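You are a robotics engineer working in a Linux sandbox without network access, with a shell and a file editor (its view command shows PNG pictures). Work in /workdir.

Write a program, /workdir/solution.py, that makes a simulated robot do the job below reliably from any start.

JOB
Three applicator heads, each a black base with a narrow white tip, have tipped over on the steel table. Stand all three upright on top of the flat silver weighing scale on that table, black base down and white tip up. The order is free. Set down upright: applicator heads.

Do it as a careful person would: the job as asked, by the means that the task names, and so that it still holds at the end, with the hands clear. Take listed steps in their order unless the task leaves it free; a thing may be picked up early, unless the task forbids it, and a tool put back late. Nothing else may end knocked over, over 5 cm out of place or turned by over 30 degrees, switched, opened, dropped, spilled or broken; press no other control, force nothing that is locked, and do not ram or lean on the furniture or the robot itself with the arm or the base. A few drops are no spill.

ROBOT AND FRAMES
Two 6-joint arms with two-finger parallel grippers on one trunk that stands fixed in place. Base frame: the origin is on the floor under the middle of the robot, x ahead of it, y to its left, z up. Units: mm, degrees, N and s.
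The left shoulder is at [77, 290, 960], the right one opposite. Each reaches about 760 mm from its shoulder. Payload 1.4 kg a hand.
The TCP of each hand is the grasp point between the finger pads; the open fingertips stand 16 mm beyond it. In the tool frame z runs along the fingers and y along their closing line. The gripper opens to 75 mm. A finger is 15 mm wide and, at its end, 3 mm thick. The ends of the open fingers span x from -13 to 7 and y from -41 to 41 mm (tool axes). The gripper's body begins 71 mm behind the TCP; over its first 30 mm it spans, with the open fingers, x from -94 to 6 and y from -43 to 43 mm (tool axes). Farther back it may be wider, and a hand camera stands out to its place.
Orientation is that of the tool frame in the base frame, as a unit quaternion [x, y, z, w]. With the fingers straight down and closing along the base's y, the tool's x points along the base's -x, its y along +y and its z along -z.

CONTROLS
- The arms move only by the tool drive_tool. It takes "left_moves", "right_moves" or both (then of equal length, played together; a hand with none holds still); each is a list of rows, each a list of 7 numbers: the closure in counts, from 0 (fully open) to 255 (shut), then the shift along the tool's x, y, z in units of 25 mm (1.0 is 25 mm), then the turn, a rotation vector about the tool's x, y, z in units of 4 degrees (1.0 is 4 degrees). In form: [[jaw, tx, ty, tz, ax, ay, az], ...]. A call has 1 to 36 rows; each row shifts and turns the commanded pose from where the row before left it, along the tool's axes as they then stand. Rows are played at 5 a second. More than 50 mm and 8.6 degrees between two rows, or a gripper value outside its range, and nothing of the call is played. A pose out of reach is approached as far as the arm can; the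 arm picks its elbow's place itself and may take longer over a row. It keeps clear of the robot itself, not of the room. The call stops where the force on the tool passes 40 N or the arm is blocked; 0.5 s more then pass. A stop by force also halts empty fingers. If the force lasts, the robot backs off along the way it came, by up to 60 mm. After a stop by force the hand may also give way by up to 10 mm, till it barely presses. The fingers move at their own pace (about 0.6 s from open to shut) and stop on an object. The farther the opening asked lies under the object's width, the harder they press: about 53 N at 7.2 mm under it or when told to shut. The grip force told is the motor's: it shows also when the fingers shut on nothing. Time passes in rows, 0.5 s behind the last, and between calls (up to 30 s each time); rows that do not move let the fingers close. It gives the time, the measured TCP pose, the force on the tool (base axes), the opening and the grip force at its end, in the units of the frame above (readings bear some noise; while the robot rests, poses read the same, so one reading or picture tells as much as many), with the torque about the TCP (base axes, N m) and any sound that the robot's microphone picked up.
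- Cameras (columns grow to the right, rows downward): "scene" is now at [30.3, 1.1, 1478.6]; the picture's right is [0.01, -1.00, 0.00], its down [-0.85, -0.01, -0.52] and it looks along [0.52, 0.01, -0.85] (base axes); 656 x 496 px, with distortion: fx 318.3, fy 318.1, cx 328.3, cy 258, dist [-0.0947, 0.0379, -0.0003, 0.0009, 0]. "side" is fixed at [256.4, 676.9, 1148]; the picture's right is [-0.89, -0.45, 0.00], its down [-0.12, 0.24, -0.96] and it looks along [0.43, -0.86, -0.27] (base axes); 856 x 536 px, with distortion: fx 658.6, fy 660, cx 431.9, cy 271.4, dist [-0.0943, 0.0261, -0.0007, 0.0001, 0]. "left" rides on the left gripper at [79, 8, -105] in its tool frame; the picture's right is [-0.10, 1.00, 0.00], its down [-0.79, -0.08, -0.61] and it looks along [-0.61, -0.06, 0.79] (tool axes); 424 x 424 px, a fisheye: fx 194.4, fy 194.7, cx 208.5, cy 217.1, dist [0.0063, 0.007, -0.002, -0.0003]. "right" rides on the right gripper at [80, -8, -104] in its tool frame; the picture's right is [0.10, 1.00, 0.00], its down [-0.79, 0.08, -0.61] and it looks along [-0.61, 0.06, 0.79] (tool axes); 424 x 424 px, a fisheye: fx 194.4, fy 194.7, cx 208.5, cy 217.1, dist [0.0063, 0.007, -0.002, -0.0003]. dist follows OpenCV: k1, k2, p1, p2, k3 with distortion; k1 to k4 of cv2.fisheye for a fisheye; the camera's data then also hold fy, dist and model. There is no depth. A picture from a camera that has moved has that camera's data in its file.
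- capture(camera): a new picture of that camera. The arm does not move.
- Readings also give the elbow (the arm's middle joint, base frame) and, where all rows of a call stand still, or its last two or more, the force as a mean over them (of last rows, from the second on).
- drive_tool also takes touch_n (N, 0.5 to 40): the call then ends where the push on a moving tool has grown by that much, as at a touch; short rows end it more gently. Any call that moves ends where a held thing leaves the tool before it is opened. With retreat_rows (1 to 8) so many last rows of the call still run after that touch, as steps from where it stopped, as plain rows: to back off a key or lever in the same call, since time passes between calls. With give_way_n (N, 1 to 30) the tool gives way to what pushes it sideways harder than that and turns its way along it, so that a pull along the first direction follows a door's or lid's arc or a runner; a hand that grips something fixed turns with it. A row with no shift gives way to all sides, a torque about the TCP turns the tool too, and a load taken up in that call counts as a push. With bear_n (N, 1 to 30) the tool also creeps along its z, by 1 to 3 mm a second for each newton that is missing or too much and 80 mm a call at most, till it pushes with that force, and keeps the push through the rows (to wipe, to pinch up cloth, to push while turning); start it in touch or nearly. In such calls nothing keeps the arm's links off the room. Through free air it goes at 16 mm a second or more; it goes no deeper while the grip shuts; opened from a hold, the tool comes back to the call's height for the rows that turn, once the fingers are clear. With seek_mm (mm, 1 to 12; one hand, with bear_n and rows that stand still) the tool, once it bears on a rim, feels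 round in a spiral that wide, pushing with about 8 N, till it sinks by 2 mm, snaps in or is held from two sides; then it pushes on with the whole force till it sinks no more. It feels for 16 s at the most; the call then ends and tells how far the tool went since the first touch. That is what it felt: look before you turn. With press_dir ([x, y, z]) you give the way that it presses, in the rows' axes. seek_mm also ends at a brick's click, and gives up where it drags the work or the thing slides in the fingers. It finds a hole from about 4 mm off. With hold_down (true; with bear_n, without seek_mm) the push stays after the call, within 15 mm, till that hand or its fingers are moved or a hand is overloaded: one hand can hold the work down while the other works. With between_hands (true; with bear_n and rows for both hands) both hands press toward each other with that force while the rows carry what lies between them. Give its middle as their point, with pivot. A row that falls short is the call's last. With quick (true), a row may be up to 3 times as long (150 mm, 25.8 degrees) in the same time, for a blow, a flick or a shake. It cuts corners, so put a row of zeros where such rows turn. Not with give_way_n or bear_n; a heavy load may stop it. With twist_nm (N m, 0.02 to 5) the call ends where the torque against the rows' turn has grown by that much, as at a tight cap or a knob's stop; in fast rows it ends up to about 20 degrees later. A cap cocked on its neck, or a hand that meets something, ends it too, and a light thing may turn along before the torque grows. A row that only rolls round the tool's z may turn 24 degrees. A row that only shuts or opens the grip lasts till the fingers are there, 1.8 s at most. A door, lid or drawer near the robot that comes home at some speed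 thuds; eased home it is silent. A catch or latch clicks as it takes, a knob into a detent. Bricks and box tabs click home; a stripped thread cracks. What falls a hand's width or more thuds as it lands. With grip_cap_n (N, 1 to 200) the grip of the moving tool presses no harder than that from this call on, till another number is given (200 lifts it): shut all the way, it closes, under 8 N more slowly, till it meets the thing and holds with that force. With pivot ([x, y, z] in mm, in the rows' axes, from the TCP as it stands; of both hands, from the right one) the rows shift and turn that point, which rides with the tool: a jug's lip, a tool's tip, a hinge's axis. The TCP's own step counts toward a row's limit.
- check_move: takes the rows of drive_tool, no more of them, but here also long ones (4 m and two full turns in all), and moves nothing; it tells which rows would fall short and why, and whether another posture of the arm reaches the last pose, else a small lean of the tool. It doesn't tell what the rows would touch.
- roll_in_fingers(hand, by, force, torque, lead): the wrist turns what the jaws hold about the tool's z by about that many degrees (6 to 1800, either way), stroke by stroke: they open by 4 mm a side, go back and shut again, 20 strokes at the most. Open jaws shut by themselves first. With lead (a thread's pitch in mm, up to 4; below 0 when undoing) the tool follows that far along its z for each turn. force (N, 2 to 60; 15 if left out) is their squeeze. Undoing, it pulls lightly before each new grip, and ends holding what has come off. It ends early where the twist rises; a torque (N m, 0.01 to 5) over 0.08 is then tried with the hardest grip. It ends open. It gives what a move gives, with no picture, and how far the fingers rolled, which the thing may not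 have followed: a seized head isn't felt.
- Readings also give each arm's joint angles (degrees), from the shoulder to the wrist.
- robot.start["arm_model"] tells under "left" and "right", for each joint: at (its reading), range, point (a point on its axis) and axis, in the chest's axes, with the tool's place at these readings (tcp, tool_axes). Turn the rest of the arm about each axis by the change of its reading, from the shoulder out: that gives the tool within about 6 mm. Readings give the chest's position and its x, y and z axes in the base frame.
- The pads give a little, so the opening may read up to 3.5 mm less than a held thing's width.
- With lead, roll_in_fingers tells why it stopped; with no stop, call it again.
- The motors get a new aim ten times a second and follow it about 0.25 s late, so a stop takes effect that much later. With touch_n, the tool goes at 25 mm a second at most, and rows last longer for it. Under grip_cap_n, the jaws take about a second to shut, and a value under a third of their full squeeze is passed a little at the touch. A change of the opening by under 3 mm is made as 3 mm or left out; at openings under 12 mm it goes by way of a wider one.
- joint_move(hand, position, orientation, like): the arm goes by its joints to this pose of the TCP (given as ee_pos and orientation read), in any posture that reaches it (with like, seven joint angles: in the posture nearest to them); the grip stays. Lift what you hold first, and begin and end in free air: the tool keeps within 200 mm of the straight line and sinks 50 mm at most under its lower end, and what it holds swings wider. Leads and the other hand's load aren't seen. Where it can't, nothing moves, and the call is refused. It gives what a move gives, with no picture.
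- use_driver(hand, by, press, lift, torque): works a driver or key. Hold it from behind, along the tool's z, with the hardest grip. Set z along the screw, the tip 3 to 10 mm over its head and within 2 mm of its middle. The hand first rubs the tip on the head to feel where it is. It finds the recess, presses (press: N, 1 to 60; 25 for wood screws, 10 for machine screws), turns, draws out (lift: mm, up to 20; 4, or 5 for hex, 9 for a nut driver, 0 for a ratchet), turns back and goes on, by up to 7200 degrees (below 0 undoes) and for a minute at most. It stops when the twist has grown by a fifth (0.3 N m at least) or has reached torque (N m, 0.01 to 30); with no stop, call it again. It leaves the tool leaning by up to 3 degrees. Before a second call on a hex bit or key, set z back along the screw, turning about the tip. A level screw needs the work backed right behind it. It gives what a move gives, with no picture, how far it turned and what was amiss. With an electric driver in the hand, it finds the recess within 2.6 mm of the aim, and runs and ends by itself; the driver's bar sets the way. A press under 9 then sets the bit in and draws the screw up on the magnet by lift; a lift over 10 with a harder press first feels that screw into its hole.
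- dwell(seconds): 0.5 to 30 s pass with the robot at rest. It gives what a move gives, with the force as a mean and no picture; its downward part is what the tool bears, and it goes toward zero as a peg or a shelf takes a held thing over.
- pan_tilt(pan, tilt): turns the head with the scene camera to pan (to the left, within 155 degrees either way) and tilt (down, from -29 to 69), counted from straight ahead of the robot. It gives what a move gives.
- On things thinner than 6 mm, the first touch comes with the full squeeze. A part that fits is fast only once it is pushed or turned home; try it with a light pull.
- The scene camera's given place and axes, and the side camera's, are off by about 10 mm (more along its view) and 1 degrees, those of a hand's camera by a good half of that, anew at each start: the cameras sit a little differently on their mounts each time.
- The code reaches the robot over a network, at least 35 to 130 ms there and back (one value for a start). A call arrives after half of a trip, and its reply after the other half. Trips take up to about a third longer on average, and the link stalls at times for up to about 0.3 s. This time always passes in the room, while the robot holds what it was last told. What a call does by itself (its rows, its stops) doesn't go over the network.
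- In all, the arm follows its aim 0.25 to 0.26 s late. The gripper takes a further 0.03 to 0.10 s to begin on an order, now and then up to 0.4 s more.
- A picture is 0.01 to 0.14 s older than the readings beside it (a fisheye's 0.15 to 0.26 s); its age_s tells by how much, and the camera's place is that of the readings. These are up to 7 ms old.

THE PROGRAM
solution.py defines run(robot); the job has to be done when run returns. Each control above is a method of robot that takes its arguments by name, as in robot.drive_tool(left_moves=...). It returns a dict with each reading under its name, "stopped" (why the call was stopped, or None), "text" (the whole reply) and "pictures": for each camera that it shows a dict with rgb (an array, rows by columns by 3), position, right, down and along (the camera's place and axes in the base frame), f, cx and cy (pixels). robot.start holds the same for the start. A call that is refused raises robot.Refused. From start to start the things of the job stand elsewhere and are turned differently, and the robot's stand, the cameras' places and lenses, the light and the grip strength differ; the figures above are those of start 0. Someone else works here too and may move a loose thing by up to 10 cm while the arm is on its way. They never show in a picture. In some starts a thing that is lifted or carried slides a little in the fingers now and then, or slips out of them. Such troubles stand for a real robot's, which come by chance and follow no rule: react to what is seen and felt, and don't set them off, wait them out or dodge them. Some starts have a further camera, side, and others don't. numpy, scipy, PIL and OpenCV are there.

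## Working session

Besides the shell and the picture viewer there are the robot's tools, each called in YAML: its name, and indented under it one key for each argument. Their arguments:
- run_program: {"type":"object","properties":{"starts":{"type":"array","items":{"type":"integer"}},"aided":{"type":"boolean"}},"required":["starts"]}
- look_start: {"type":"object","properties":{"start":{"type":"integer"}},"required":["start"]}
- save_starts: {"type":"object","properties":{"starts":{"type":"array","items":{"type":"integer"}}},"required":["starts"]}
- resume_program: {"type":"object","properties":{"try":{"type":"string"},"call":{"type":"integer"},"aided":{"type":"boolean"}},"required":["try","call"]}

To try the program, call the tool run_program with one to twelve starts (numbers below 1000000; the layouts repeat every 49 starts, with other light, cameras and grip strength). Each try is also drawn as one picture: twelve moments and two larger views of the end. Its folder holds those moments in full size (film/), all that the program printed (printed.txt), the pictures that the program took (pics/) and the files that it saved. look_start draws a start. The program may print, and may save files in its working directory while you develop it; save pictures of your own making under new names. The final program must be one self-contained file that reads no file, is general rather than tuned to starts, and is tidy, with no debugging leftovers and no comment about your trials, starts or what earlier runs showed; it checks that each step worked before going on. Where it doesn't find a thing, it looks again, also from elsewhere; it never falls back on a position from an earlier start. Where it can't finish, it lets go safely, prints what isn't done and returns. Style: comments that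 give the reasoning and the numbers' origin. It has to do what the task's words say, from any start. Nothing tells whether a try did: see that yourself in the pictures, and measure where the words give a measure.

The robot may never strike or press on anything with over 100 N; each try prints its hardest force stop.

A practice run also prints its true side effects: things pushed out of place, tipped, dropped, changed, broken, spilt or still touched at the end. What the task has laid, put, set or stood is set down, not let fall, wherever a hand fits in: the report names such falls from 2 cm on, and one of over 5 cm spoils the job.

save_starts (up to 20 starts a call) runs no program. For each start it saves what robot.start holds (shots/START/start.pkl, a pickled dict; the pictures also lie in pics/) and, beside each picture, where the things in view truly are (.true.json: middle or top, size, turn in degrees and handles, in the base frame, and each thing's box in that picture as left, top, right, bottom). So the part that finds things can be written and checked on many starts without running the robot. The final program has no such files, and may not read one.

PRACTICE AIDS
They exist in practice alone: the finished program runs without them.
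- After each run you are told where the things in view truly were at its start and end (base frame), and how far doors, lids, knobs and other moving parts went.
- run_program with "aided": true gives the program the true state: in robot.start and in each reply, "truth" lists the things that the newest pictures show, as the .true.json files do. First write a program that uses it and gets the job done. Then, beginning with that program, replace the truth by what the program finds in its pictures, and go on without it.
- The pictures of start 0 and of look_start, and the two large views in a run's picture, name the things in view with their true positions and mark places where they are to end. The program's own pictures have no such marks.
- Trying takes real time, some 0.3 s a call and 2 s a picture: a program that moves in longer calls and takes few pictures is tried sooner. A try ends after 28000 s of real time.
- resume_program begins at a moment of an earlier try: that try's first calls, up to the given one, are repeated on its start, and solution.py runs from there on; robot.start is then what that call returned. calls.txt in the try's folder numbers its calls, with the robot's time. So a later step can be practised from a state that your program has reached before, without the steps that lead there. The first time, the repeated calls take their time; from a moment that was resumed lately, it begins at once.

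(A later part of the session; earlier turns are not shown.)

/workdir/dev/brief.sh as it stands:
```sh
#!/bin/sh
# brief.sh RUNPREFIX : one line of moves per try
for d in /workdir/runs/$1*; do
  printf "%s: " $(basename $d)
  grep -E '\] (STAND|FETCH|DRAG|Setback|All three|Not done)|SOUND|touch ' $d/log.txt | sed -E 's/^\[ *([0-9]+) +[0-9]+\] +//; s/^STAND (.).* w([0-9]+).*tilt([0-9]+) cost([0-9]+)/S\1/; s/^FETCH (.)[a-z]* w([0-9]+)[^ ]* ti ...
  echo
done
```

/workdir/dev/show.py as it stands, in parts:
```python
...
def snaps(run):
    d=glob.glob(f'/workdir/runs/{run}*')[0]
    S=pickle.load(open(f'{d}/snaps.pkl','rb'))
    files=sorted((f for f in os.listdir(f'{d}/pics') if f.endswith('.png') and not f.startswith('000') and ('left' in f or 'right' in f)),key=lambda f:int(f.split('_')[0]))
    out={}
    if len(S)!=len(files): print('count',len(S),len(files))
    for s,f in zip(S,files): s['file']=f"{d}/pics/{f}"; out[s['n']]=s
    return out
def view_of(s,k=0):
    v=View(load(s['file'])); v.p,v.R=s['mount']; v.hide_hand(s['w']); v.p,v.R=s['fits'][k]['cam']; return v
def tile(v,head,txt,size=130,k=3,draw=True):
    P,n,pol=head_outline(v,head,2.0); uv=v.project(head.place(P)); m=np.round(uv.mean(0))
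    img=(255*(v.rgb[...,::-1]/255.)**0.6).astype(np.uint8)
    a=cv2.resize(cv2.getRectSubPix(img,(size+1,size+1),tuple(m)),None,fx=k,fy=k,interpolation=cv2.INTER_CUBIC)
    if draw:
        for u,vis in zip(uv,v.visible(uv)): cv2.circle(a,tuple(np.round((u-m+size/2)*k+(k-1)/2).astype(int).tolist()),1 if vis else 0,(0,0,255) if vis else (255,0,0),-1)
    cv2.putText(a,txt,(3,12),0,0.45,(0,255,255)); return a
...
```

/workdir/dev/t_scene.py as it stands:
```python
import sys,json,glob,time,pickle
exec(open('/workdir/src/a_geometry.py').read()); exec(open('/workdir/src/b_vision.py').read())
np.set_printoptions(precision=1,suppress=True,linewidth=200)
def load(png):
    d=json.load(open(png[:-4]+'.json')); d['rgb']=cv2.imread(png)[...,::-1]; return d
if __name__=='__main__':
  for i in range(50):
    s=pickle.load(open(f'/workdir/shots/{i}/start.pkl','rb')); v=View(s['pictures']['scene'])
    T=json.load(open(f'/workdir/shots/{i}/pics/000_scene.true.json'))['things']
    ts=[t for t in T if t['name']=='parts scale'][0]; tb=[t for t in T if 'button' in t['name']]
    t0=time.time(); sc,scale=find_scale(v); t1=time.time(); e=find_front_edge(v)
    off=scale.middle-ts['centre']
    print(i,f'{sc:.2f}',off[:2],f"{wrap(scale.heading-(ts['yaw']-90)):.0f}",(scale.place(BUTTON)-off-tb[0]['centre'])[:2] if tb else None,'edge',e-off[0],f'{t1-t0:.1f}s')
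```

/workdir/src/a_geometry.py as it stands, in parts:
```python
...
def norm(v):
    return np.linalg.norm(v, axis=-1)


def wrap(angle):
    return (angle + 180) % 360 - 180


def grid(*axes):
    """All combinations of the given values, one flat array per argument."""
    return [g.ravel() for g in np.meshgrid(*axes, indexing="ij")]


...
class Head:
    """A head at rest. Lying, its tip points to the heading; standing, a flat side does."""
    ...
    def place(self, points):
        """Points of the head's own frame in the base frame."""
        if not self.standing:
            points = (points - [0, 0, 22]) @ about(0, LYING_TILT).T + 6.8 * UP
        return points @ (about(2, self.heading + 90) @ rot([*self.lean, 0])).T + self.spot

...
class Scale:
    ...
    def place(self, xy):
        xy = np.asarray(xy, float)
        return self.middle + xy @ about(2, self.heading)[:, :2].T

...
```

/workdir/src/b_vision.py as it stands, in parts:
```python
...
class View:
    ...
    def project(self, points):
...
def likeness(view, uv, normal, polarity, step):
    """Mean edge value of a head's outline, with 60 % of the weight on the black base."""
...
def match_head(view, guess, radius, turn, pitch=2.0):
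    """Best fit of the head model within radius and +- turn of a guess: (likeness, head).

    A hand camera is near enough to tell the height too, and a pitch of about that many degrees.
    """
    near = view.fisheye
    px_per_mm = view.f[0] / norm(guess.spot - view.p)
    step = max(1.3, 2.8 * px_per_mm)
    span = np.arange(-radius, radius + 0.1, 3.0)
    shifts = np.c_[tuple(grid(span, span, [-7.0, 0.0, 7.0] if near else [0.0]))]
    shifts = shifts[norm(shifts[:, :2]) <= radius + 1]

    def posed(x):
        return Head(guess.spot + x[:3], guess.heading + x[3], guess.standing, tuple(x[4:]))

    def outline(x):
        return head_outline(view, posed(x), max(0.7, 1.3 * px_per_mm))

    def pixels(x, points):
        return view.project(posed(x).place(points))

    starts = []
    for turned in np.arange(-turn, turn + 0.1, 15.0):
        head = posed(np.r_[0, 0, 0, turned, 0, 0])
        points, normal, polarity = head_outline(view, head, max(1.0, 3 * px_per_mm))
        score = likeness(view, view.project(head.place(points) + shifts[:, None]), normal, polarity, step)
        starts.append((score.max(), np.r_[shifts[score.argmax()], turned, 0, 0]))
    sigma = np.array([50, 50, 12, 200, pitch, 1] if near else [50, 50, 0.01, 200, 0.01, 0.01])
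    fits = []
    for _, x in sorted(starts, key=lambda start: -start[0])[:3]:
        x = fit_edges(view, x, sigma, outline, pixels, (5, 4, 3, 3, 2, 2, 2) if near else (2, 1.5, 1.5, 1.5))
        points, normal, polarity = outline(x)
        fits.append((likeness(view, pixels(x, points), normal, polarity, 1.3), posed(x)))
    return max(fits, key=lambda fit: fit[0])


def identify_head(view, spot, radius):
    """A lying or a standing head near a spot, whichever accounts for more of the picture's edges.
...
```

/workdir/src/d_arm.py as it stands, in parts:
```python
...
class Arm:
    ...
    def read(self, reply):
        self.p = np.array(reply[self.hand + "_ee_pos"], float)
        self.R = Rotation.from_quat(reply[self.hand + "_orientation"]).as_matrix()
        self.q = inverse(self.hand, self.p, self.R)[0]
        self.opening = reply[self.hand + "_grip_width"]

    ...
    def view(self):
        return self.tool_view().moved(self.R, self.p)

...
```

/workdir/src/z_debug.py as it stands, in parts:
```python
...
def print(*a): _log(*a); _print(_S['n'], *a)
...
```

run_program:
  starts: [50001,50008,50015,50022,50029,50036,50043,60012,60025,60038,60051,60064]

```text
start 50001: the program ran to its end; ended at 311 s after 168 calls; force stops 0; side effects: none; picture: runs/016_start50001/film.png
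truly, at the start (base frame, mm): applicator head middle [600.0, -132.0, 807.0], turned 0.0 degrees; parts scale middle [648.0, 36.0, 809.0], turned -108.0 degrees; applicator head middle [630.0, 188.0, 807.0], turned 0.0 degrees; applicator head middle [700.0, -132.0, 807.0], turned 0.0 degrees; parts scale tare button middle [549.0, 10.0, 819.0], slid to -0.0 (shut 0.0, open 2.0)
truly, at the end (base frame, mm): applicator head middle [684.0, -6.0, 840.0], turned 119.0 degrees; parts scale middle [648.0, 36.0, 809.0], turned -108.0 degrees; applicator head middle [617.0, 95.0, 840.0], turned 90.0 degrees; applicator head middle [628.0, 12.0, 840.0], turned 91.0 degrees; empty tray middle [706.0, -480.0, 807.0], turned -90.0 degrees
truly, parts that move: parts scale tare button slides from 0 (shut) to 2 (open) mm: -0 at the start, -0 to -0 on the way, -0 at the end; spray bottle trigger turns from 0 (shut) to 20 (open) degrees: -0 at the start, -0 to -0 on the way, -0 at the end; inspection lamp switch slides from 0 (shut) to 2 (open) mm: -0 at the start, -0 to -0 on the way, -0 at the end
168 All three heads stand upright on the scale.

start 50008: the program ran to its end; ended at 312 s after 176 calls; force stops 0; side effects: none; picture: runs/016_start50008/film.png
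truly, at the start (base frame, mm): applicator head middle [600.0, -82.0, 807.0], turned 0.0 degrees; parts scale middle [621.0, 87.0, 809.0], turned 84.0 degrees; applicator head middle [630.0, 238.0, 807.0], turned 0.0 degrees; applicator head middle [700.0, -82.0, 807.0], turned 0.0 degrees
truly, at the end (base frame, mm): applicator head middle [622.0, 64.0, 840.0], turned 123.0 degrees; parts scale middle [621.0, 87.0, 809.0], turned 84.0 degrees; applicator head middle [574.0, 122.0, 840.0], turned 65.0 degrees; applicator head middle [564.0, 54.0, 840.0], turned 128.0 degrees; empty tray middle [706.0, -430.0, 807.0], turned -90.0 degrees
truly, parts that move: parts scale tare button slides from 0 (shut) to 2 (open) mm: -0 at the start, -0 to -0 on the way, -0 at the end; spray bottle trigger turns from 0 (shut) to 20 (open) degrees: -0 at the start, -0 to -0 on the way, -0 at the end; inspection lamp switch slides from 0 (shut) to 2 (open) mm: -0 at the start, -0 to -0 on the way, -0 at the end
176 All three heads stand upright on the scale.

start 50015: the program ran to its end; ended at 326 s after 173 calls; force stops 0; side effects: none; picture: runs/016_start50015/film.png
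truly, at the start (base frame, mm): applicator head middle [600.0, -132.0, 807.0], turned 0.0 degrees; parts scale middle [623.0, 23.0, 809.0], turned -4.0 degrees; applicator head middle [630.0, 188.0, 807.0], turned 0.0 degrees; applicator head middle [700.0, -132.0, 807.0], turned 0.0 degrees; parts scale tare button middle [672.0, -67.0, 819.0], slid to -0.0 (shut 0.0, open 2.0)
truly, at the end (base frame, mm): applicator head middle [600.0, 81.0, 840.0], turned 97.0 degrees; parts scale middle [623.0, 23.0, 809.0], turned -4.0 degrees; applicator head middle [585.0, -27.0, 840.0], turned 73.0 degrees; applicator head middle [653.0, -10.0, 840.0], turned 99.0 degrees; empty tray middle [706.0, -480.0, 807.0], turned -90.0 degrees
truly, parts that move: parts scale tare button slides from 0 (shut) to 2 (open) mm: -0 at the start, -0 to -0 on the way, -0 at the end; spray bottle trigger turns from 0 (shut) to 20 (open) degrees: -0 at the start, -0 to -0 on the way, -0 at the end; inspection lamp switch slides from 0 (shut) to 2 (open) mm: -0 at the start, -0 to -0 on the way, -0 at the end
173 All three heads stand upright on the scale.

start 50022: the program ran to its end; ended at 367 s after 197 calls; force stops 0; side effects: none; picture: runs/016_start50022/film.png
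truly, at the start (base frame, mm): applicator head middle [650.0, -82.0, 807.0], turned 0.0 degrees; parts scale middle [632.0, 75.0, 809.0], turned -6.0 degrees; applicator head middle [680.0, 238.0, 807.0], turned 0.0 degrees; applicator head middle [750.0, -82.0, 807.0], turned 0.0 degrees; parts scale tare button middle [678.0, -16.0, 819.0], slid to -0.0 (shut 0.0, open 2.0)
truly, at the end (base frame, mm): applicator head middle [681.0, 28.0, 840.0], turned 110.0 degrees; parts scale middle [699.0, 79.0, 809.0], turned -6.0 degrees; applicator head middle [684.0, 141.0, 840.0], turned 86.0 degrees; applicator head middle [635.0, 0.0, 840.0], turned 123.0 degrees
truly, parts that move: parts scale tare button slides from 0 (shut) to 2 (open) mm: -0 at the start, -0 to -0 on the way, -0 at the end; spray bottle trigger turns from 0 (shut) to 20 (open) degrees: -0 at the start, -0 to -0 on the way, -0 at the end; inspection lamp switch slides from 0 (shut) to 2 (open) mm: -0 at the start, -0 to -0 on the way, -0 at the end
197 All three heads stand upright on the scale.

start 50029: the program ran to its end; ended at 352 s after 181 calls; force stops 0; side effects: none; picture: runs/016_start50029/film.png
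truly, at the start (base frame, mm): applicator head middle [600.0, -132.0, 807.0], turned 0.0 degrees; parts scale middle [613.0, 34.0, 809.0], turned 98.0 degrees; applicator head middle [630.0, 188.0, 807.0], turned 0.0 degrees; applicator head middle [700.0, -132.0, 807.0], turned 0.0 degrees
truly, at the end (base frame, mm): applicator head middle [652.0, 10.0, 840.0], turned 130.0 degrees; parts scale middle [613.0, 34.0, 809.0], turned 98.0 degrees; applicator head middle [556.0, 51.0, 840.0], turned 60.0 degrees; applicator head middle [591.0, 5.0, 840.0], turned 117.0 degrees; empty tray middle [706.0, -480.0, 807.0], turned -90.0 degrees
truly, parts that move: parts scale tare button slides from 0 (shut) to 2 (open) mm: -0 at the start, -0 to -0 on the way, -0 at the end; spray bottle trigger turns from 0 (shut) to 20 (open) degrees: -0 at the start, -0 to -0 on the way, -0 at the end; inspection lamp switch slides from 0 (shut) to 2 (open) mm: -0 at the start, -0 to -0 on the way, -0 at the end
181 All three heads stand upright on the scale.

start 50036: the program ran to its end; ended at 301 s after 174 calls; force stops 0; side effects: none; picture: runs/016_start50036/film.png
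truly, at the start (base frame, mm): applicator head middle [600.0, -82.0, 807.0], turned 0.0 degrees; parts scale middle [644.0, 77.0, 809.0], turned -84.0 degrees; applicator head middle [630.0, 238.0, 807.0], turned 0.0 degrees; applicator head middle [700.0, -82.0, 807.0], turned 0.0 degrees; parts scale tare button middle [564.0, 14.0, 819.0], slid to -0.0 (shut 0.0, open 2.0)
truly, at the end (base frame, mm): applicator head middle [648.0, 50.0, 840.0], turned 127.0 degrees; parts scale middle [644.0, 77.0, 809.0], turned -84.0 degrees; applicator head middle [680.0, 121.0, 840.0], turned 41.0 degrees; applicator head middle [585.0, 94.0, 840.0], turned 100.0 degrees; empty tray middle [706.0, -430.0, 807.0], turned -90.0 degrees
truly, parts that move: parts scale tare button slides from 0 (shut) to 2 (open) mm: -0 at the start, -0 to -0 on the way, -0 at the end; spray bottle trigger turns from 0 (shut) to 20 (open) degrees: -0 at the start, -0 to -0 on the way, -0 at the end; inspection lamp switch slides from 0 (shut) to 2 (open) mm: -0 at the start, -0 to -0 on the way, -0 at the end
174 All three heads stand upright on the scale.

start 50043: the program ran to its end; ended at 369 s after 195 calls; force stops 0; side effects: none; picture: runs/016_start50043/film.png
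truly, at the start (base frame, mm): applicator head middle [650.0, -82.0, 807.0], turned 0.0 degrees; parts scale middle [661.0, 99.0, 809.0], turned 98.0 degrees; applicator head middle [680.0, 238.0, 807.0], turned 0.0 degrees; applicator head middle [750.0, -82.0, 807.0], turned 0.0 degrees
truly, at the end (base frame, mm): applicator head middle [655.0, 75.0, 840.0], turned 106.0 degrees; parts scale middle [661.0, 99.0, 809.0], turned 98.0 degrees; applicator head middle [622.0, 134.0, 840.0], turned 74.0 degrees; applicator head middle [600.0, 53.0, 840.0], turned 123.0 degrees
truly, parts that move: parts scale tare button slides from 0 (shut) to 2 (open) mm: -0 at the start, -0 to -0 on the way, -0 at the end; spray bottle trigger turns from 0 (shut) to 20 (open) degrees: -0 at the start, -0 to -0 on the way, -0 at the end; inspection lamp switch slides from 0 (shut) to 2 (open) mm: -0 at the start, -0 to -0 on the way, -0 at the end
195 All three heads stand upright on the scale.

start 60012: the program ran to its end; ended at 319 s after 180 calls; force stops 0; side effects: none; picture: runs/016_start60012/film.png
truly, at the start (base frame, mm): applicator head middle [600.0, -132.0, 807.0], turned 0.0 degrees; parts scale middle [587.0, 22.0, 809.0], turned 106.0 degrees; applicator head middle [630.0, 188.0, 807.0], turned 0.0 degrees; applicator head middle [700.0, -132.0, 807.0], turned 0.0 degrees; parts scale tare button middle [654.0, 99.0, 819.0], slid to -0.0 (shut 0.0, open 2.0)
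truly, at the end (base frame, mm): applicator head middle [585.0, 41.0, 840.0], turned 106.0 degrees; parts scale middle [587.0, 22.0, 809.0], turned 106.0 degrees; applicator head middle [521.0, 40.0, 840.0], turned 61.0 degrees; applicator head middle [553.0, -21.0, 840.0], turned 119.0 degrees; empty tray middle [706.0, -480.0, 807.0], turned -90.0 degrees
truly, parts that move: parts scale tare button slides from 0 (shut) to 2 (open) mm: -0 at the start, -0 to -0 on the way, -0 at the end; spray bottle trigger turns from 0 (shut) to 20 (open) degrees: -0 at the start, -0 to -0 on the way, -0 at the end; inspection lamp switch slides from 0 (shut) to 2 (open) mm: -0 at the start, -0 to -0 on the way, -0 at the end
180 All three heads stand upright on the scale.

start 60025: the program ran to its end; ended at 323 s after 175 calls; force stops 0; side effects: none; picture: runs/016_start60025/film.png
truly, at the start (base frame, mm): applicator head middle [600.0, -132.0, 807.0], turned 0.0 degrees; parts scale middle [613.0, 34.0, 809.0], turned 98.0 degrees; applicator head middle [630.0, 188.0, 807.0], turned 0.0 degrees; applicator head middle [700.0, -132.0, 807.0], turned 0.0 degrees
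truly, at the end (base frame, mm): applicator head middle [597.0, 51.0, 840.0], turned 96.0 degrees; parts scale middle [613.0, 34.0, 809.0], turned 98.0 degrees; applicator head middle [546.0, 65.0, 840.0], turned 63.0 degrees; applicator head middle [561.0, -7.0, 840.0], turned 118.0 degrees; empty tray middle [706.0, -480.0, 807.0], turned -90.0 degrees
truly, parts that move: parts scale tare button slides from 0 (shut) to 2 (open) mm: -0 at the start, -0 to -0 on the way, -0 at the end; spray bottle trigger turns from 0 (shut) to 20 (open) degrees: -0 at the start, -0 to -0 on the way, -0 at the end; inspection lamp switch slides from 0 (shut) to 2 (open) mm: -0 at the start, -0 to -0 on the way, -0 at the end
175 All three heads stand upright on the scale.

start 60038: the program ran to its end; ended at 311 s after 170 calls; force stops 0; side effects: none; picture: runs/016_start60038/film.png
truly, at the start (base frame, mm): applicator head middle [600.0, -82.0, 807.0], turned 0.0 degrees; parts scale middle [624.0, 105.0, 809.0], turned -92.0 degrees; applicator head middle [630.0, 238.0, 807.0], turned 0.0 degrees; applicator head middle [700.0, -82.0, 807.0], turned 0.0 degrees; parts scale tare button middle [536.0, 53.0, 819.0], slid to -0.0 (shut 0.0, open 2.0)
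truly, at the end (base frame, mm): applicator head middle [638.0, 75.0, 840.0], turned 130.0 degrees; parts scale middle [624.0, 105.0, 809.0], turned -92.0 degrees; applicator head middle [694.0, 141.0, 840.0], turned 51.0 degrees; applicator head middle [565.0, 102.0, 840.0], turned 122.0 degrees; empty tray middle [706.0, -430.0, 807.0], turned -90.0 degrees
truly, parts that move: parts scale tare button slides from 0 (shut) to 2 (open) mm: -0 at the start, -0 to -0 on the way, -0 at the end; spray bottle trigger turns from 0 (shut) to 20 (open) degrees: -0 at the start, -0 to -0 on the way, -0 at the end
170 All three heads stand upright on the scale.

start 60051: the program ran to its end; ended at 373 s after 215 calls; force stops 0; side effects: none; picture: runs/016_start60051/film.png
truly, at the start (base frame, mm): applicator head middle [600.0, -132.0, 807.0], turned 0.0 degrees; parts scale middle [580.0, 30.0, 809.0], turned -78.0 degrees; applicator head middle [630.0, 188.0, 807.0], turned 0.0 degrees; applicator head middle [700.0, -132.0, 807.0], turned 0.0 degrees; parts scale tare button middle [508.0, -42.0, 819.0], slid to -0.0 (shut 0.0, open 2.0)
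truly, at the end (base frame, mm): applicator head middle [596.0, 43.0, 840.0], turned 104.0 degrees; parts scale middle [580.0, 30.0, 809.0], turned -78.0 degrees; applicator head middle [534.0, 58.0, 840.0], turned 68.0 degrees; applicator head middle [564.0, -4.0, 840.0], turned 114.0 degrees; empty tray middle [706.0, -480.0, 807.0], turned -90.0 degrees
truly, parts that move: parts scale tare button slides from 0 (shut) to 2 (open) mm: -0 at the start, -0 to -0 on the way, -0 at the end; spray bottle trigger turns from 0 (shut) to 20 (open) degrees: -0 at the start, -0 to -0 on the way, -0 at the end; inspection lamp switch slides from 0 (shut) to 2 (open) mm: -0 at the start, -0 to -0 on the way, -0 at the end
161 Setback: the fingers do not get into place.
215 All three heads stand upright on the scale.

start 60064: the program ran to its end; ended at 315 s after 172 calls; force stops 0; side effects: none; picture: runs/016_start60064/film.png
truly, at the start (base frame, mm): applicator head middle [600.0, -132.0, 807.0], turned 0.0 degrees; parts scale middle [577.0, 45.0, 809.0], turned 82.0 degrees; applicator head middle [630.0, 188.0, 807.0], turned 0.0 degrees; applicator head middle [700.0, -132.0, 807.0], turned 0.0 degrees; parts scale tare button middle [670.0, 88.0, 819.0], slid to -0.0 (shut 0.0, open 2.0)
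truly, at the end (base frame, mm): applicator head middle [583.0, 75.0, 840.0], turned 96.0 degrees; parts scale middle [577.0, 45.0, 809.0], turned 82.0 degrees; applicator head middle [528.0, 76.0, 840.0], turned 61.0 degrees; applicator head middle [558.0, 19.0, 840.0], turned 122.0 degrees; empty tray middle [706.0, -480.0, 807.0], turned -90.0 degrees
truly, parts that move: parts scale tare button slides from 0 (shut) to 2 (open) mm: -0 at the start, -0 to -0 on the way, -0 at the end; spray bottle trigger turns from 0 (shut) to 20 (open) degrees: -0 at the start, -0 to -0 on the way, -0 at the end
172 All three heads stand upright on the scale.
```

```bash
cd /workdir; ls runs/016_start50022; dev/brief.sh 016; grep -E "scale|SURVEY|spot|STAND|touch" runs/016_start50022/log.txt | grep -v fit | cut -c1-170 | head -70
```

```text
calls.txt
film
film.png
log.txt
pics
printed.txt
snaps.pkl
solution.py
016_start50001: Fr43t31 (1) Sr (9) Dr48 Fr30t40 (6) Sr (13) Fl43t34 (0) Sl (10) OK 
016_start50008: Fr43t34 (0) Sr (8) Dr54 Fr43t34 (3) Sr (10) Fl43t31 (0) Sl (5) OK 
016_start50015: Fr43t31 (0) Sr (9) Dr48 Fr30t25 (5) Sr (8) Fl43t34 (0) Sl (7) OK 
016_start50022: Dr42 Fr43t34 (3) Sr (14) Dr60 Fr43t34 (2) Sr (11) Dl42 Fl43t26 (1) Sl (8) OK 
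016_start50029: Fr43t31 (0) Sr (6) Dr48 Fr30t25 (-3) Sr (4) Fl43t34 (0) Sl (5) OK 
016_start50036: Fr43t34 (0) Sr (6) Dr54 Fr43t26 (2) Sr (6) Fl43t34 (-0) Sl (7) OK 
016_start50043: Dr42 Fr43t34 (1) Sr (3) Dr63 Fr43t34 (1) Sr (6) Dl42 Fl43t26 (1) Sl (14) OK 
016_start60012: Fr43t31 (0) Sr (3) Dr48 Fr43t26 (1) Sr (3) Fl43t34 (3) Sl (2) OK 
016_start60025: Fr43t31 (1) Sr (6) Dr48 Fr30t30 (4) Sr (3) Fl43t34 (1) Sl (8) OK 
016_start60038: Fr43t34 (2) Sr (6) Dr54 Fr30t40 (4) Sr (9) Fl43t34 (2) Sl (7) OK 
016_start60051: Fr43t31 (1) Sr (1) Dr48 Fr43t34 (1) Sr (2) Fl30t40 <the fingers do not get into place.> Fl43t34 (0) Sl (11) OK 
016_start60064: Fr43t31 (0) Sr (3) Dr48 Fr43t26 (1) Sr (2) Fl43t34 (-1) Sl (6) OK 
[  4     8]    scale () 0.96 [619.5  45. ] -97
[  4     8] SURVEY edge 526.0 ['[ 638.  -109.8  800. ] h-89', '[ 736.3 -110.5  800. ] h-89', '[668.5 206.2 800. ] h-86'] 
[  7    15]    scale (6,) 0.96 [617.5  45.3] -96
[  7    15]    scale (130,) 0.96 [617.5  45.3] -96
[ 16    36]    scale () 0.96 [619.5  45. ] -97
[ 16    36] SURVEY edge 526.0 ['[ 580.7 -112.5  800. ] h-82', '[ 736.4 -110.5  800. ] h-90', '[668.6 206.  800. ] h-86'] 
[ 19    43]    scale (6,) 0.96 [617.5  45.3] -96
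[ 19    43]    scale (130,) 0.96 [617.5  45.3] -96
[ 35    66]    touch True [ 0.1 -0.7  3. ]
[ 39    75]    scale () 0.96 [684.5  49.2] -97
[ 39    75] SURVEY edge 526.0 ['[ 555.3 -103.   800. ] h-92', '[ 736.2 -110.5  800. ] h-90', '[668.7 206.3 800. ] h-85'] 
[ 42    82]    scale (6,) 0.96 [684.5  49.2] -96
[ 42    82]    scale (130,) 0.96 [684.5  49.2] -96
[ 42    82] STAND right w30.6 tilt35 cost0
[ 42    82]   spot [671.1  44.3 814.4] az29 tilt56 of 62 inset60
[ 52    99]    scale (6,) 0.96 [684.5  49.2] -96
[ 52    99]    scale (130,) 0.96 [684.5  49.2] -96
[ 52    99]   spot [679.8  33.2 814.4] az13 tilt58 of 61 inset60
[ 54   106]    scale (6,) 0.52 [681.9  45.6] -100
[ 54   106]    scale (130,) 0.53 [732.  144.7] 94
[ 55   106]   spot [679.8  33.2 814.4] az13 tilt58 of 61 inset60
[ 61   115]    touch True [ 2.5  2.1 14.4]
[ 66   125]    scale () 0.96 [684.5  49.2] -97
[ 66   125] SURVEY edge 526.0 ['[670.  -1. 818.] h23 STANDING DONE', '[ 736.2 -110.7  800. ] h-90', '[668.8 206.3 800. ] h-85'] 
[ 69   133]    scale (6,) 0.96 [684.5  49.2] -96
[ 69   133]    scale (130,) 0.96 [684.5  49.2] -96
[ 78   156]    scale () 0.94 [684.5  49.2] -97
[ 78   156] SURVEY edge 526.0 ['[669.9  -1.  818. ] h22 STANDING DONE', '[ 590.8 -118.6  800. ] h-92', '[668.7 206.2 800. ] h-85'] 
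[ 81   163]    scale (6,) 0.94 [684.5  49.2] -96
[ 81   163]    scale (130,) 0.94 [684.5  49.2] -96
[ 97   186]    touch True [-0.3 -1.2  2.2]
[101   194]    scale () 0.94 [684.5  49.2] -97
[101   194] SURVEY edge 526.0 ['[670.  -1. 818.] h23 STANDING DONE', '[550.8 -99.4 800. ] h-91', '[668.4 205.9 800. ] h-87'] 
[104   201]    scale (6,) 0.94 [684.5  49.2] -96
[104   201]    scale (130,) 0.94 [684.5  49.2] -96
[104   201] STAND right w30.6 tilt35 cost0
[104   201]   spot [635.5   6.6 815.4] az28 tilt58 of 61 inset30
[114   219]    scale (6,) 0.95 [684.5  49.2] -96
[114   219]    scale (130,) 0.95 [684.5  49.2] -96
[114   219]   spot [635.5   6.6 815.4] az28 tilt58 of 61 inset30
[116   226]    scale (6,) 0.57 [686.1  45. ] -96
[116   226]    scale (130,) 0.57 [685.9  43. ] -96
[117   226]   spot [635.5   6.6 815.4] az28 tilt58 of 61 inset30
[124   236]    touch True [ 2.1  1.6 11.2]
[129   246]    scale () 0.89 [686.2  49.4] -96
[129   246] SURVEY edge 526.0 ['[670.1  -1.2 818. ] h27 STANDING DONE', '[624.5 -27.8 818. ] h32 STANDING DONE', '[668.4 205.9 800. ] h-87'] 
[132   252]    scale (6,) 0.90 [686.2  49.4] -96
[132   252]    scale (130,) 0.90 [686.2  49.4] -96
[144   278]    scale () 0.89 [686.2  49.4] -96
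[144   278] SURVEY edge 526.0 ['[670.2  -1.  818. ] h24 STANDING DONE', '[624.4 -27.7 818. ] h33 STANDING DONE', '[582.4 215.  800. ] h-84'] 
[147   284]    scale (6,) 0.89 [686.2  49.4] -96
[147   284]    scale (130,) 0.89 [686.2  49.4] -96
[164   308]    touch True [ 1.7 -0.4  1.9]
[168   316]    scale () 0.89 [686.2  49.4] -96
[168   316] SURVEY edge 526.0 ['[670.3  -1.  818. ] h24 STANDING DONE', '[624.5 -27.9 818. ] h35 STANDING DONE', '[575.9 260.9 800. ] h-108'] 
[171   321]    scale (6,) 0.89 [686.2  49.4] -96
[171   321]    scale (130,) 0.89 [686.2  49.4] -96
[171   321] STAND left w30.6 tilt35 cost0
[171   321]   spot [669.8 125.5 822.8] az-1 tilt58 of 64 inset50
[181   339]    scale (6,) 0.74 [686.2  49.4] -95
[181   339]    scale (130,) 0.74 [686.2  49.4] -95
[181   339]   spot [680.8 134.4 822.8] az-15 tilt56 of 62 inset60
[183   346]    scale (6,) 0.76 [686.2  49.4] -95
[183   346]    scale (130,) 0.76 [686.2  49.4] -95
[184   346]   spot [680.8 134.4 822.8] az-15 tilt56 of 62 inset60
[192   358]    touch True [4.7 0.7 8.3]
[197   367]    scale () 0.88 [686.2  49.4] -96
[197   367] SURVEY edge 526.0 ['[670.1  -1.1 818. ] h27 STANDING DONE', '[624.5 -27.7 818. ] h33 STANDING DONE', '[673.2 110.8 818. ] h0 STANDING DONE'] 
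[197   367] All three heads stand upright on the scale.
```

```bash
cd /workdir; awk -F'[][ ]+' '$2>=128 && $2<=185' runs/016_start60051/log.txt | cut -c1-170
```

```text
[128   236]      err [-1.8 -1.3 -4.3] [-0.4  0.6 -0.1] at [555.  -15.  828.7] D370 w30.4 F [-1.  -0.4  2.1]
[129   237]      err [-1.8 -0.4 -4.1] [-0.4  0.6 -0. ] at [555.  -14.1 824.9] D371 w30.4 F [ 0.2 -0.6  1.3]
[130   238]      err [-1.1 -0.7 -2.5] [-0.4  0.6 -0. ] at [555.7 -14.4 822.5] D371 w30.4 F [-0.5 -0.6  2.1]
[131   240]      err [-0.7 -0.9 -0.1] [-0.2  0.2  0. ] at [556.1 -14.6 820.9] D370 w30.4 F [-0.3 -0.3  2.8]
[132   241]      err [0.6 0.3 3.8] [ 0.1 -0.3 -0. ] at [557.4 -13.4 820.8] D370 w30.4 F [-1.3 -0.6  1.8]
[133   242]      err [2.5 1.2 7.3] [ 0.5 -0.9 -0. ] at [559.3 -12.5 820.3] D370 w30.4 F [-2.3 -1.2  2.4]
[134   243]    touch True [3.5 0.4 2.2]
[135   245]    grip 50 -> 50.6
[136   247]      err [ 0.4 -0.2 -0.9] [-0.2  0.2 -0.1] at [538.3 -26.9 880. ] D351 w50.6 F [ 3.8  2.5 -1.7]
[137   247]    fit 0.90 [582.9   4.4 800.9] h22 d [14.9 11.9 -2.4] lean [-3.4 -0.1] 
[137   247]    fit 0.80 [563.5  -3.  803.4] h18 STANDING d [-4.6  4.6  0. ] lean [ 5.7 -3.5] 
[138   253]      err [0.7 0.4 1.2] [0. 0. 0.] at [ 300.7 -429.6  971.2] D331 w0.6 F [ 2.9 -0.4  1.2]
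[139   253]    scale () 0.97 [597.6  26. ] -169
[139   253] SURVEY edge 502.0 ['[615.   39.3 818. ] h10 STANDING DONE', '[581.5  -8.  818. ] h22 STANDING DONE', '[652.7 184.7 800. ] h-89'] 
[140   259]      err [1.5 1.2 2.2] [-0.1 -0.5  0.5] at [592.4 277.4 867.5] D493 w0.0 F [-1.   0.5  1.2]
[141   259]    fit 0.84 [644.5 196.1 808.5] h-28 d [-1.4  4.9 23.2] lean [ 7.  -1.5] 
[141   259]    fit 0.56 [643.5 193.3 803.9] h-64 STANDING d [-2.4  2.1 18.5] lean [-2.5  0.7] 
[142   259]    scale (6,) 0.97 [597.6  26. ] -169
[142   259]    scale (130,) 0.97 [597.6  26. ] -169
[142   259]   inspected left [644.5 196.1 808.5] h-28 offset [-8.2 11.4  8.5]
[142   259] FETCH left w30.6 tilt40 cost6 -> [532.8 284.  808.5] h-98
[143   263]      err [0.7 0.7 1.2] [-0.1 -0.1  0.2] at [626.4 204.7 876.6] D452 w56.6 F [11.8 -0.9 -0.6]
[144   263]    fit 0.80 [636.4 199.  817.8] h-28 d [-8.   2.9  9.2] lean [ 7.2 -1.3] 
[145   265]      err [ 1.1 -1.  -0.1] [ 0.1  0.  -0. ] at [618.7 205.8 856.5] D440 w56.6 F [ 6.5 -1.4 -1.5]
[146   265]    fit 0.78 [637.7 199.1 817.2] h-25 d [ 1.3  0.1 -0.6] lean [ 1.2 -1.1] 
[147   267]      err [ 1.  -0.5  1.4] [ 0.2 -0.5 -0.2] at [619.7 205.9 842.4] D436 w56.6 F [-1.4 -0.8  1.1]
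[148   268]      err [-0.5 -1.1 -0.7] [-0.1 -0.1 -0. ] at [618.2 205.3 831.3] D434 w56.6 F [-2.2  0.3  1.6]
[149   268]    fit 0.80 [652.6 190.  809.2] h-32 d [14.9 -9.1 -7.9] lean [-2.4 -0.7] 
[150   270]      err [-0.9 -2.6  1.4] [0.  0.1 0.1] at [617.3 202.7 842.7] D439 w56.6 F [ 1.  -0.7 -2.2]
[151   271]      err [-0.2 -0.4 -0.7] [ 0.   0.2 -0.2] at [634.5 199.5 847.3] D458 w56.6 F [-6.7  0.3 -0.6]
[152   271]    fit 0.77 [640.6 200.2 814.2] h-32 d [-12.   10.1   5. ] lean [ 1.9 -1.4] 
[153   273]      err [ 1.5 -0.4  0.8] [-0.3 -0.1  0.1] at [624.  209.1 853.9] D445 w56.6 F [ 8.7 -1.2 -0.2]
[154   273]    fit 0.78 [640.9 200.9 816.6] h-31 d [0.3 0.8 2.4] lean [ 0.9 -1.2] 
[155   275]      err [-1.3 -0.3  0.7] [ 0.3 -0.1  0.1] at [621.4 209.7 841.1] D440 w56.6 F [-1.  -0.7  2.1]
[156   276]      err [-0.3 -0.8  0.4] [-0.2 -0.  -0.1] at [622.4 209.2 831.8] D439 w56.6 F [-0.7  0.7  1.2]
[157   276]    fit 0.80 [655.6 190.4 809.3] h-30 d [ 14.7 -10.5  -7.3] lean [-5.3 -0.9] 
[158   278]      err [-0.5 -1.  -0.3] [ 0.1 -0.1 -0.1] at [621.9 208.2 841.5] D442 w56.6 F [ 0.5 -0.6 -2. ]
[159   279]      err [-1.  -2.5 -1.9] [-0.   0.  -0.3] at [636.5 197.3 846.1] D458 w56.6 F [-6.5  2.4 -0.9]
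[160   279]    fit 0.78 [641.8 197.6 813.9] h-29 d [-13.9   7.2   4.7] lean [ 0.7 -1.5] 
[161   281]      err [ 0.3 -1.4  2.6] [-0.4 -0.3 -0.1] at [623.5 204.5 855.3] D444 w56.6 F [ 6.3  0.1 -0.9]
[161   281] Setback: the fingers do not get into place.
[162   283]      err [0.7 0.6 1.2] [0.2 0.2 0.2] at [624.2 205.1 891.5] D456 w56.6 F [-0.8  0.7 -1.4]
[163   287]      err [0.6 0.1 3.6] [ 0.7 -0.6 -0. ] at [300.6 430.1 973.6] D330 w0.0 F [ 1.7 -0.2  0.9]
[164   287]    scale () 0.97 [597.6  26. ] -169
[164   287] SURVEY edge 502.0 ['[615.   39.2 818. ] h11 STANDING DONE', '[581.6  -8.  818. ] h22 STANDING DONE', '[654.6 184.1 800. ] h-92'] 
[165   293]      err [ 0.5  0.8 -3.5] [-0.1  0.   0.1] at [591.9 281.3 885. ] D479 w0.0 F [-7.8  0.2 -1.5]
[166   293]    fit 0.97 [637.2 182.7 808.7] h-95 d [ -9.2 -12.8   0.2] lean [-3.3 -1.1] 
[166   293]    fit 0.53 [618.6 209.8 830.3] h-97 STANDING d [-27.8  14.3  21.8] lean [-2.8  1.5] 
[167   293]    scale (6,) 0.97 [597.6  26. ] -169
[167   293]    scale (130,) 0.97 [597.6  26. ] -169
[167   293]   inspected left [637.2 182.7 808.7] h-95 offset [-17.4  -1.4   8.7]
[167   293] FETCH left w43.7 tilt34 cost13 -> [567.6 272.  808.7] h-112
[168   296]      err [ 0.4 -0.6  0.2] [-0.1  0.   0.1] at [629.8 182.  878.7] D488 w60.2 F [-8.9  2.9  0.4]
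[169   296]    fit 0.97 [637.2 181.2 809.7] h-94 d [ 0.  -1.5  1. ] lean [-1.9 -0.3] 
[170   298]      err [0.6 0.8 0.2] [-0.2  0.   0.1] at [630.  181.4 851.7] D483 w60.2 F [-1.3  1.2  0.2]
[171   298]    fit 0.96 [635.9 181.1 809.4] h-94 d [-1.3 -0.1 -0.3] lean [-2.9 -0.1] 
[172   300]      err [-1.7  1.7 -5.1] [ 0.2  0.5 -0.1] at [626.5 182.5 831.1] D476 w60.2 F [-1.7  0.   0.9]
[173   302]      err [ 0.6 -1.5  2.1] [ 0.  -0.2 -0.2] at [628.8 179.3 829.3] D475 w60.2 F [0.7 0.1 1.7]
[174   302]    fit 0.82 [634.6 182.  809.2] h-92 d [-1.3  0.9 -0.2] lean [-3.   0.4] 
[174   302]   in place, miss [2.4 1.1 0.8]
[175   305]    grip 0 -> 43.5
[176   306]      err [-2.7  0.6 -4.7] [0.2 0.7 0.1] at [625.3 179.4 841.7] D478 w43.5 F [-1.1  0.2 -2.7]
[177   309]      err [ 1.2 -1.3  0.9] [0.1 0.1 0.2] at [559.4 271.4 849.3] D397 w43.5 F [ 3.5 -0.6  0.1]
[178   310]      err [-0.5 -0.9  0.5] [ 0.2 -0.1  0.1] at [557.7 271.8 838.9] D392 w43.5 F [-0.2 -0.1  1.8]
[179   312]      err [0.4 1.6 0.5] [-0.3 -0.2 -0.1] at [558.6 274.3 834.9] D391 w43.5 F [-0.5 -1.5  2.1]
[180   313]      err [-1.5  1.3 -1.5] [ 0.1  0.2 -0.1] at [556.7 274.  828.9] D390 w43.5 F [-1.7 -0.1  1.3]
[181   314]      err [0.3 0.4 1.3] [-0.  -0.1 -0.1] at [558.5 273.1 827.7] D390 w43.5 F [-1.1 -0.4  3. ]
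[182   316]      err [2.  0.3 5.3] [ 0.  -0.6 -0.1] at [560.2 273.  827.7] D389 w43.5 F [-2.3  0.5  4.6]
[183   317]    touch True [2.2 0.4 0.5]
[184   318]    grip 64 -> 63.4
[185   321]      err [-0.7  0.6 -0.1] [-0.1 -0.1  0.1] at [545.  281.  899.7] D395 w63.4 F [ 0.1 -0.7 -2.2]
```

View /workdir/runs/016_start50022/film.png

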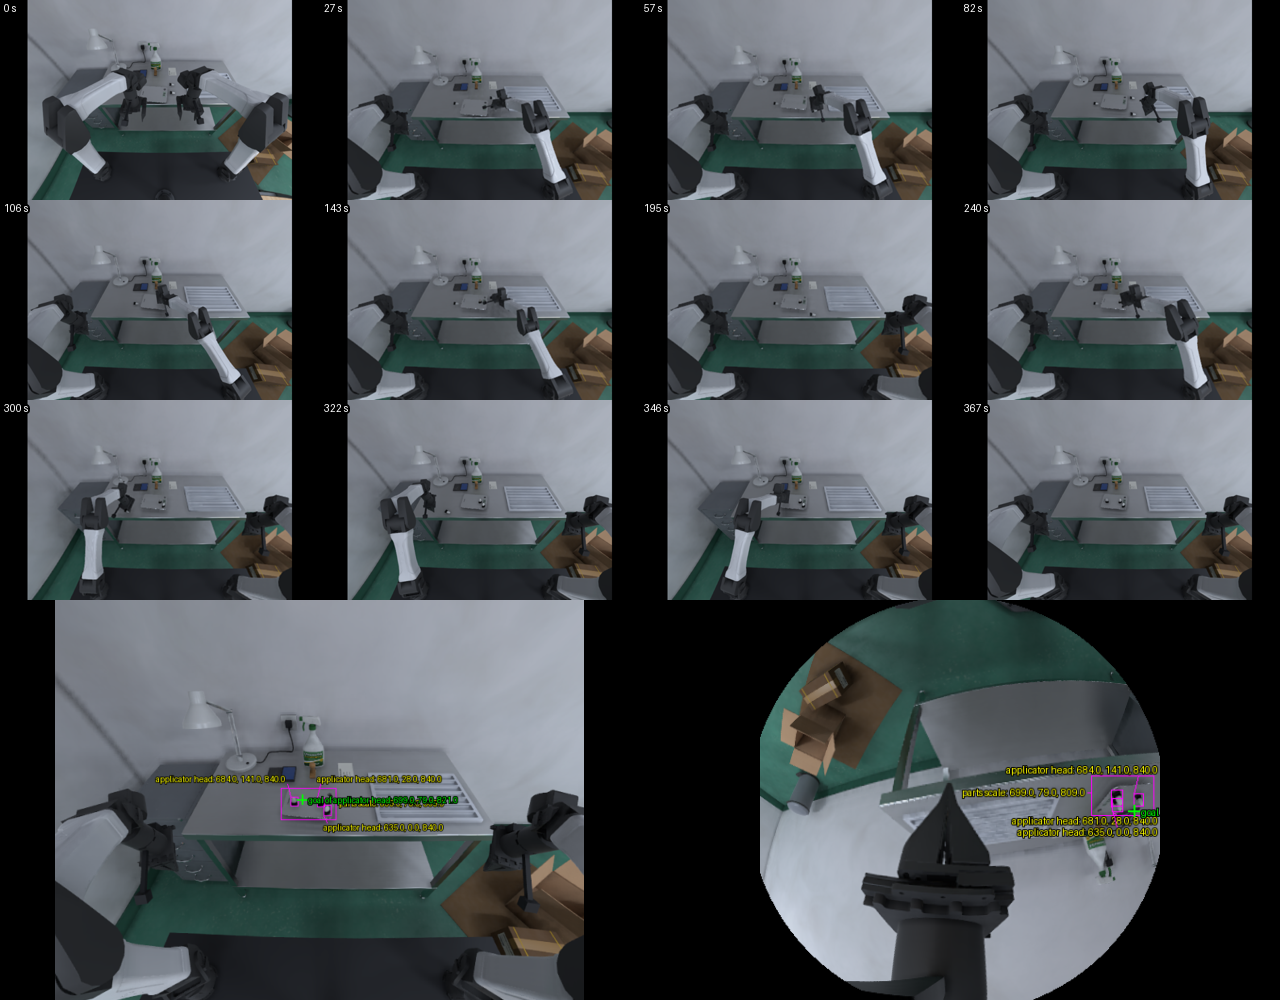

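```bash
cd /workdir; cat dev/show.py | head -40; ls runs/016_start60051/pics | head -8; nproc
```

```text
from t_scene import *
import os
def snaps(run):
    d=glob.glob(f'/workdir/runs/{run}*')[0]
    S=pickle.load(open(f'{d}/snaps.pkl','rb'))
    files=sorted((f for f in os.listdir(f'{d}/pics') if f.endswith('.png') and not f.startswith('000') and ('left' in f or 'right' in f)),key=lambda f:int(f.split('_')[0]))
    out={}
    if len(S)!=len(files): print('count',len(S),len(files))
    for s,f in zip(S,files): s['file']=f"{d}/pics/{f}"; out[s['n']]=s
    return out
def view_of(s,k=0):
    v=View(load(s['file'])); v.p,v.R=s['mount']; v.hide_hand(s['w']); v.p,v.R=s['fits'][k]['cam']; return v
def tile(v,head,txt,size=130,k=3,draw=True):
    P,n,pol=head_outline(v,head,2.0); uv=v.project(head.place(P)); m=np.round(uv.mean(0))
    img=(255*(v.rgb[...,::-1]/255.)**0.6).astype(np.uint8)
    a=cv2.resize(cv2.getRectSubPix(img,(size+1,size+1),tuple(m)),None,fx=k,fy=k,interpolation=cv2.INTER_CUBIC)
    if draw:
        for u,vis in zip(uv,v.visible(uv)): cv2.circle(a,tuple(np.round((u-m+size/2)*k+(k-1)/2).astype(int).tolist()),1 if vis else 0,(0,0,255) if vis else (255,0,0),-1)
    cv2.putText(a,txt,(3,12),0,0.45,(0,255,255)); return a
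def sheet(ims,cols=4):
    while len(ims)%cols: ims.append(np.zeros_like(ims[0]))
    cv2.imwrite('/tmp/m.png',np.vstack([np.hstack(ims[i:i+cols]) for i in range(0,len(ims),cols)]))
if __name__=='__main__':
    S=snaps(sys.argv[1]); ims=[]
    for n in map(int,sys.argv[2:]):
        s=S[n]
        for k,f in enumerate(s['fits'][:2]): ims.append(tile(view_of(s,k),Head(*f['head']),f"{n} {f['score']:.2f}"))
    sheet(ims)
000_left.json
000_left.png
000_right.json
000_right.png
000_scene.json
000_scene.png
000_side.json
000_side.png
2
```

```bash
cd /workdir/dev; head -20 t_scene.py; cat > t13.py <<'E'
# robustness of the first look: perturb the guess and count wrong fits
from show import *
import time
rng=np.random.default_rng(0)
cases=[]
for d in sorted(glob.glob('/workdir/runs/016*')):
    run=os.path.basename(d); S=snaps(run)
    lines=open(d+'/log.txt').read().split('\n')
    seen=set()
    for l in lines:
        if 'inspected' in l:
            n=int(l[1:4])-1; hand=l.split('inspected')[1].split()[0]
            if hand not in seen: seen.add(hand); cases.append((run,n,S[n]))
bad=0;tot=0;t0=time.time()
for run,n,s in cases:
    v=view_of(s); ref=Head(*s['fits'][0]['head'])
    if '60051' in run and n==141: ref=Head(np.array([637.2,182.7,808.7]),-95.)
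    res=[]
    for k in range(int(sys.argv[1])):
        g=ref.spot+np.r_[rng.uniform(-20,20,2),rng.choice([-28,-20,20,28])]
        if k==0: g=s['fits'][0]['guess'][0]
        sc,h=identify_head(v,g,48)
        ok=norm(h.spot-ref.spot)<10 and abs(wrap(h.heading-ref.heading))<12 and not h.standing
        tot+=1; bad+=not ok
        if not ok: res.append(f"{sc:.2f} {np.round(h.spot-ref.spot)} h{wrap(h.heading):.0f} dz{g[2]-ref.spot[2]:.0f}")
    if res: print(run,n,f"{s['fits'][0]['score']:.2f}",res,flush=True)
print(bad,tot,(time.time()-t0)/tot)
E
python3 t13.py 5
```

```text
import sys,json,glob,time,pickle
exec(open('/workdir/src/a_geometry.py').read()); exec(open('/workdir/src/b_vision.py').read())
np.set_printoptions(precision=1,suppress=True,linewidth=200)
def load(png):
    d=json.load(open(png[:-4]+'.json')); d['rgb']=cv2.imread(png)[...,::-1]; return d
if __name__=='__main__':
  for i in range(50):
    s=pickle.load(open(f'/workdir/shots/{i}/start.pkl','rb')); v=View(s['pictures']['scene'])
    T=json.load(open(f'/workdir/shots/{i}/pics/000_scene.true.json'))['things']
    ts=[t for t in T if t['name']=='parts scale'][0]; tb=[t for t in T if 'button' in t['name']]
    t0=time.time(); sc,scale=find_scale(v); t1=time.time(); e=find_front_edge(v)
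    off=scale.middle-ts['centre']
    print(i,f'{sc:.2f}',off[:2],f"{wrap(scale.heading-(ts['yaw']-90)):.0f}",(scale.place(BUTTON)-off-tb[0]['centre'])[:2] if tb else None,'edge',e-off[0],f'{t1-t0:.1f}s')
016_start50022 6 0.84 ['0.93 [103.  -0.   3.] h-84 dz28', '0.92 [104.   0.   2.] h-85 dz20']
016_start60051 6 0.96 ['0.96 [107.  -6. -10.] h-92 dz20']
016_start60051 141 0.84 ['0.84 [ 7. 13. -0.] h-28 dz-23', '0.81 [ 27.   2. -15.] h-12 dz-28', '0.80 [ 27.   2. -16.] h-12 dz-28', '0.81 [12. 10. -4.] h-27 dz-28']
7 120 1.1204353948434194
```

```bash
cd /workdir; python3 - <<'E'
p='src/b_vision.py'
s=open(p).read()
old='''    span = np.arange(-radius, radius + 0.1, 3.0)
    shifts = np.c_[tuple(grid(span, span, [-7.0, 0.0, 7.0] if near else [0.0]))]
    shifts = shifts[norm(shifts[:, :2]) <= radius + 1]
'''
new='''    span = np.arange(-radius, radius + 0.1, 3.0)
    levels = 0 if not near else 1 if radius < 30 else 2     # a wide search is unsure of the height too
    shifts = np.c_[tuple(grid(span, span, 7.0 * np.arange(-levels, levels + 1)))]
    shifts = shifts[norm(shifts[:, :2]) <= radius + 1]
'''
assert old in s
s=s.replace(old,new)
old="key=lambda start: -start[0])[:3]:"
assert old in s
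s=s.replace(old,"key=lambda start: -start[0])[:3 + levels]:")
open(p,'w').write(s)
E
cd dev; sed -i 's/rng.choice(\[-28,-20,20,28\])/rng.choice([-22,-16,16,22])/' t13.py; python3 t13.py 7
```

```text
016_start50001 6 0.90 ['0.92 [108.   3.  -2.] h-86 dz11', '0.92 [107.   3.  -2.] h-86 dz22']
016_start60051 6 0.96 ['0.96 [107.  -6. -10.] h-93 dz16']
016_start60064 6 0.95 ['0.95 [107.   3.  -5.] h-87 dz22']
4 168 1.8226013779640198
```

```bash
cd /workdir; python3 - <<'E'
p='src/b_vision.py'
s=open(p).read()
old=s[s.index("    span = np.arange(-radius, radius + 0.1, 3.0)"):s.index("    def posed(x):")]
new='''    span = np.arange(-radius, radius + 0.1, 3.0)
    shifts = np.c_[tuple(grid(span, span, [0.0]))]
    shifts = shifts[norm(shifts) <= radius + 1]
    far = 0.1 * (norm(shifts) / 48) ** 2        # so that a neighbour doesn't win by a hair
    if near:        # it may also lie nearer or farther along the line of sight
        sight = guess.spot + shifts - view.p
        shifts = np.vstack([shifts + f * sight for f in (-0.12, 0, 0.12)])
        far = np.tile(far, 3)

'''
s=s.replace(old,new)
s=s.replace("key=lambda start: -start[0])[:3 + levels]:","key=lambda start: -start[0])[:4]:")
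old="score = likeness(view, view.project(head.place(points) + shifts[:, None]), normal, polarity, step)\n"
assert old in s
s=s.replace(old,"score = likeness(view, view.project(head.place(points) + shifts[:, None]), normal, polarity, step) - far\n")
open(p,'w').write(s)
E
cd dev; python3 t13.py 7
```

```text
016_start50001 6 0.90 ['0.92 [107.   3.  -2.] h-86 dz22']
016_start50043 135 0.95 ['0.68 [ 49.  -9. -36.] h158 dz-22']
2 168 1.1888445644151597
```

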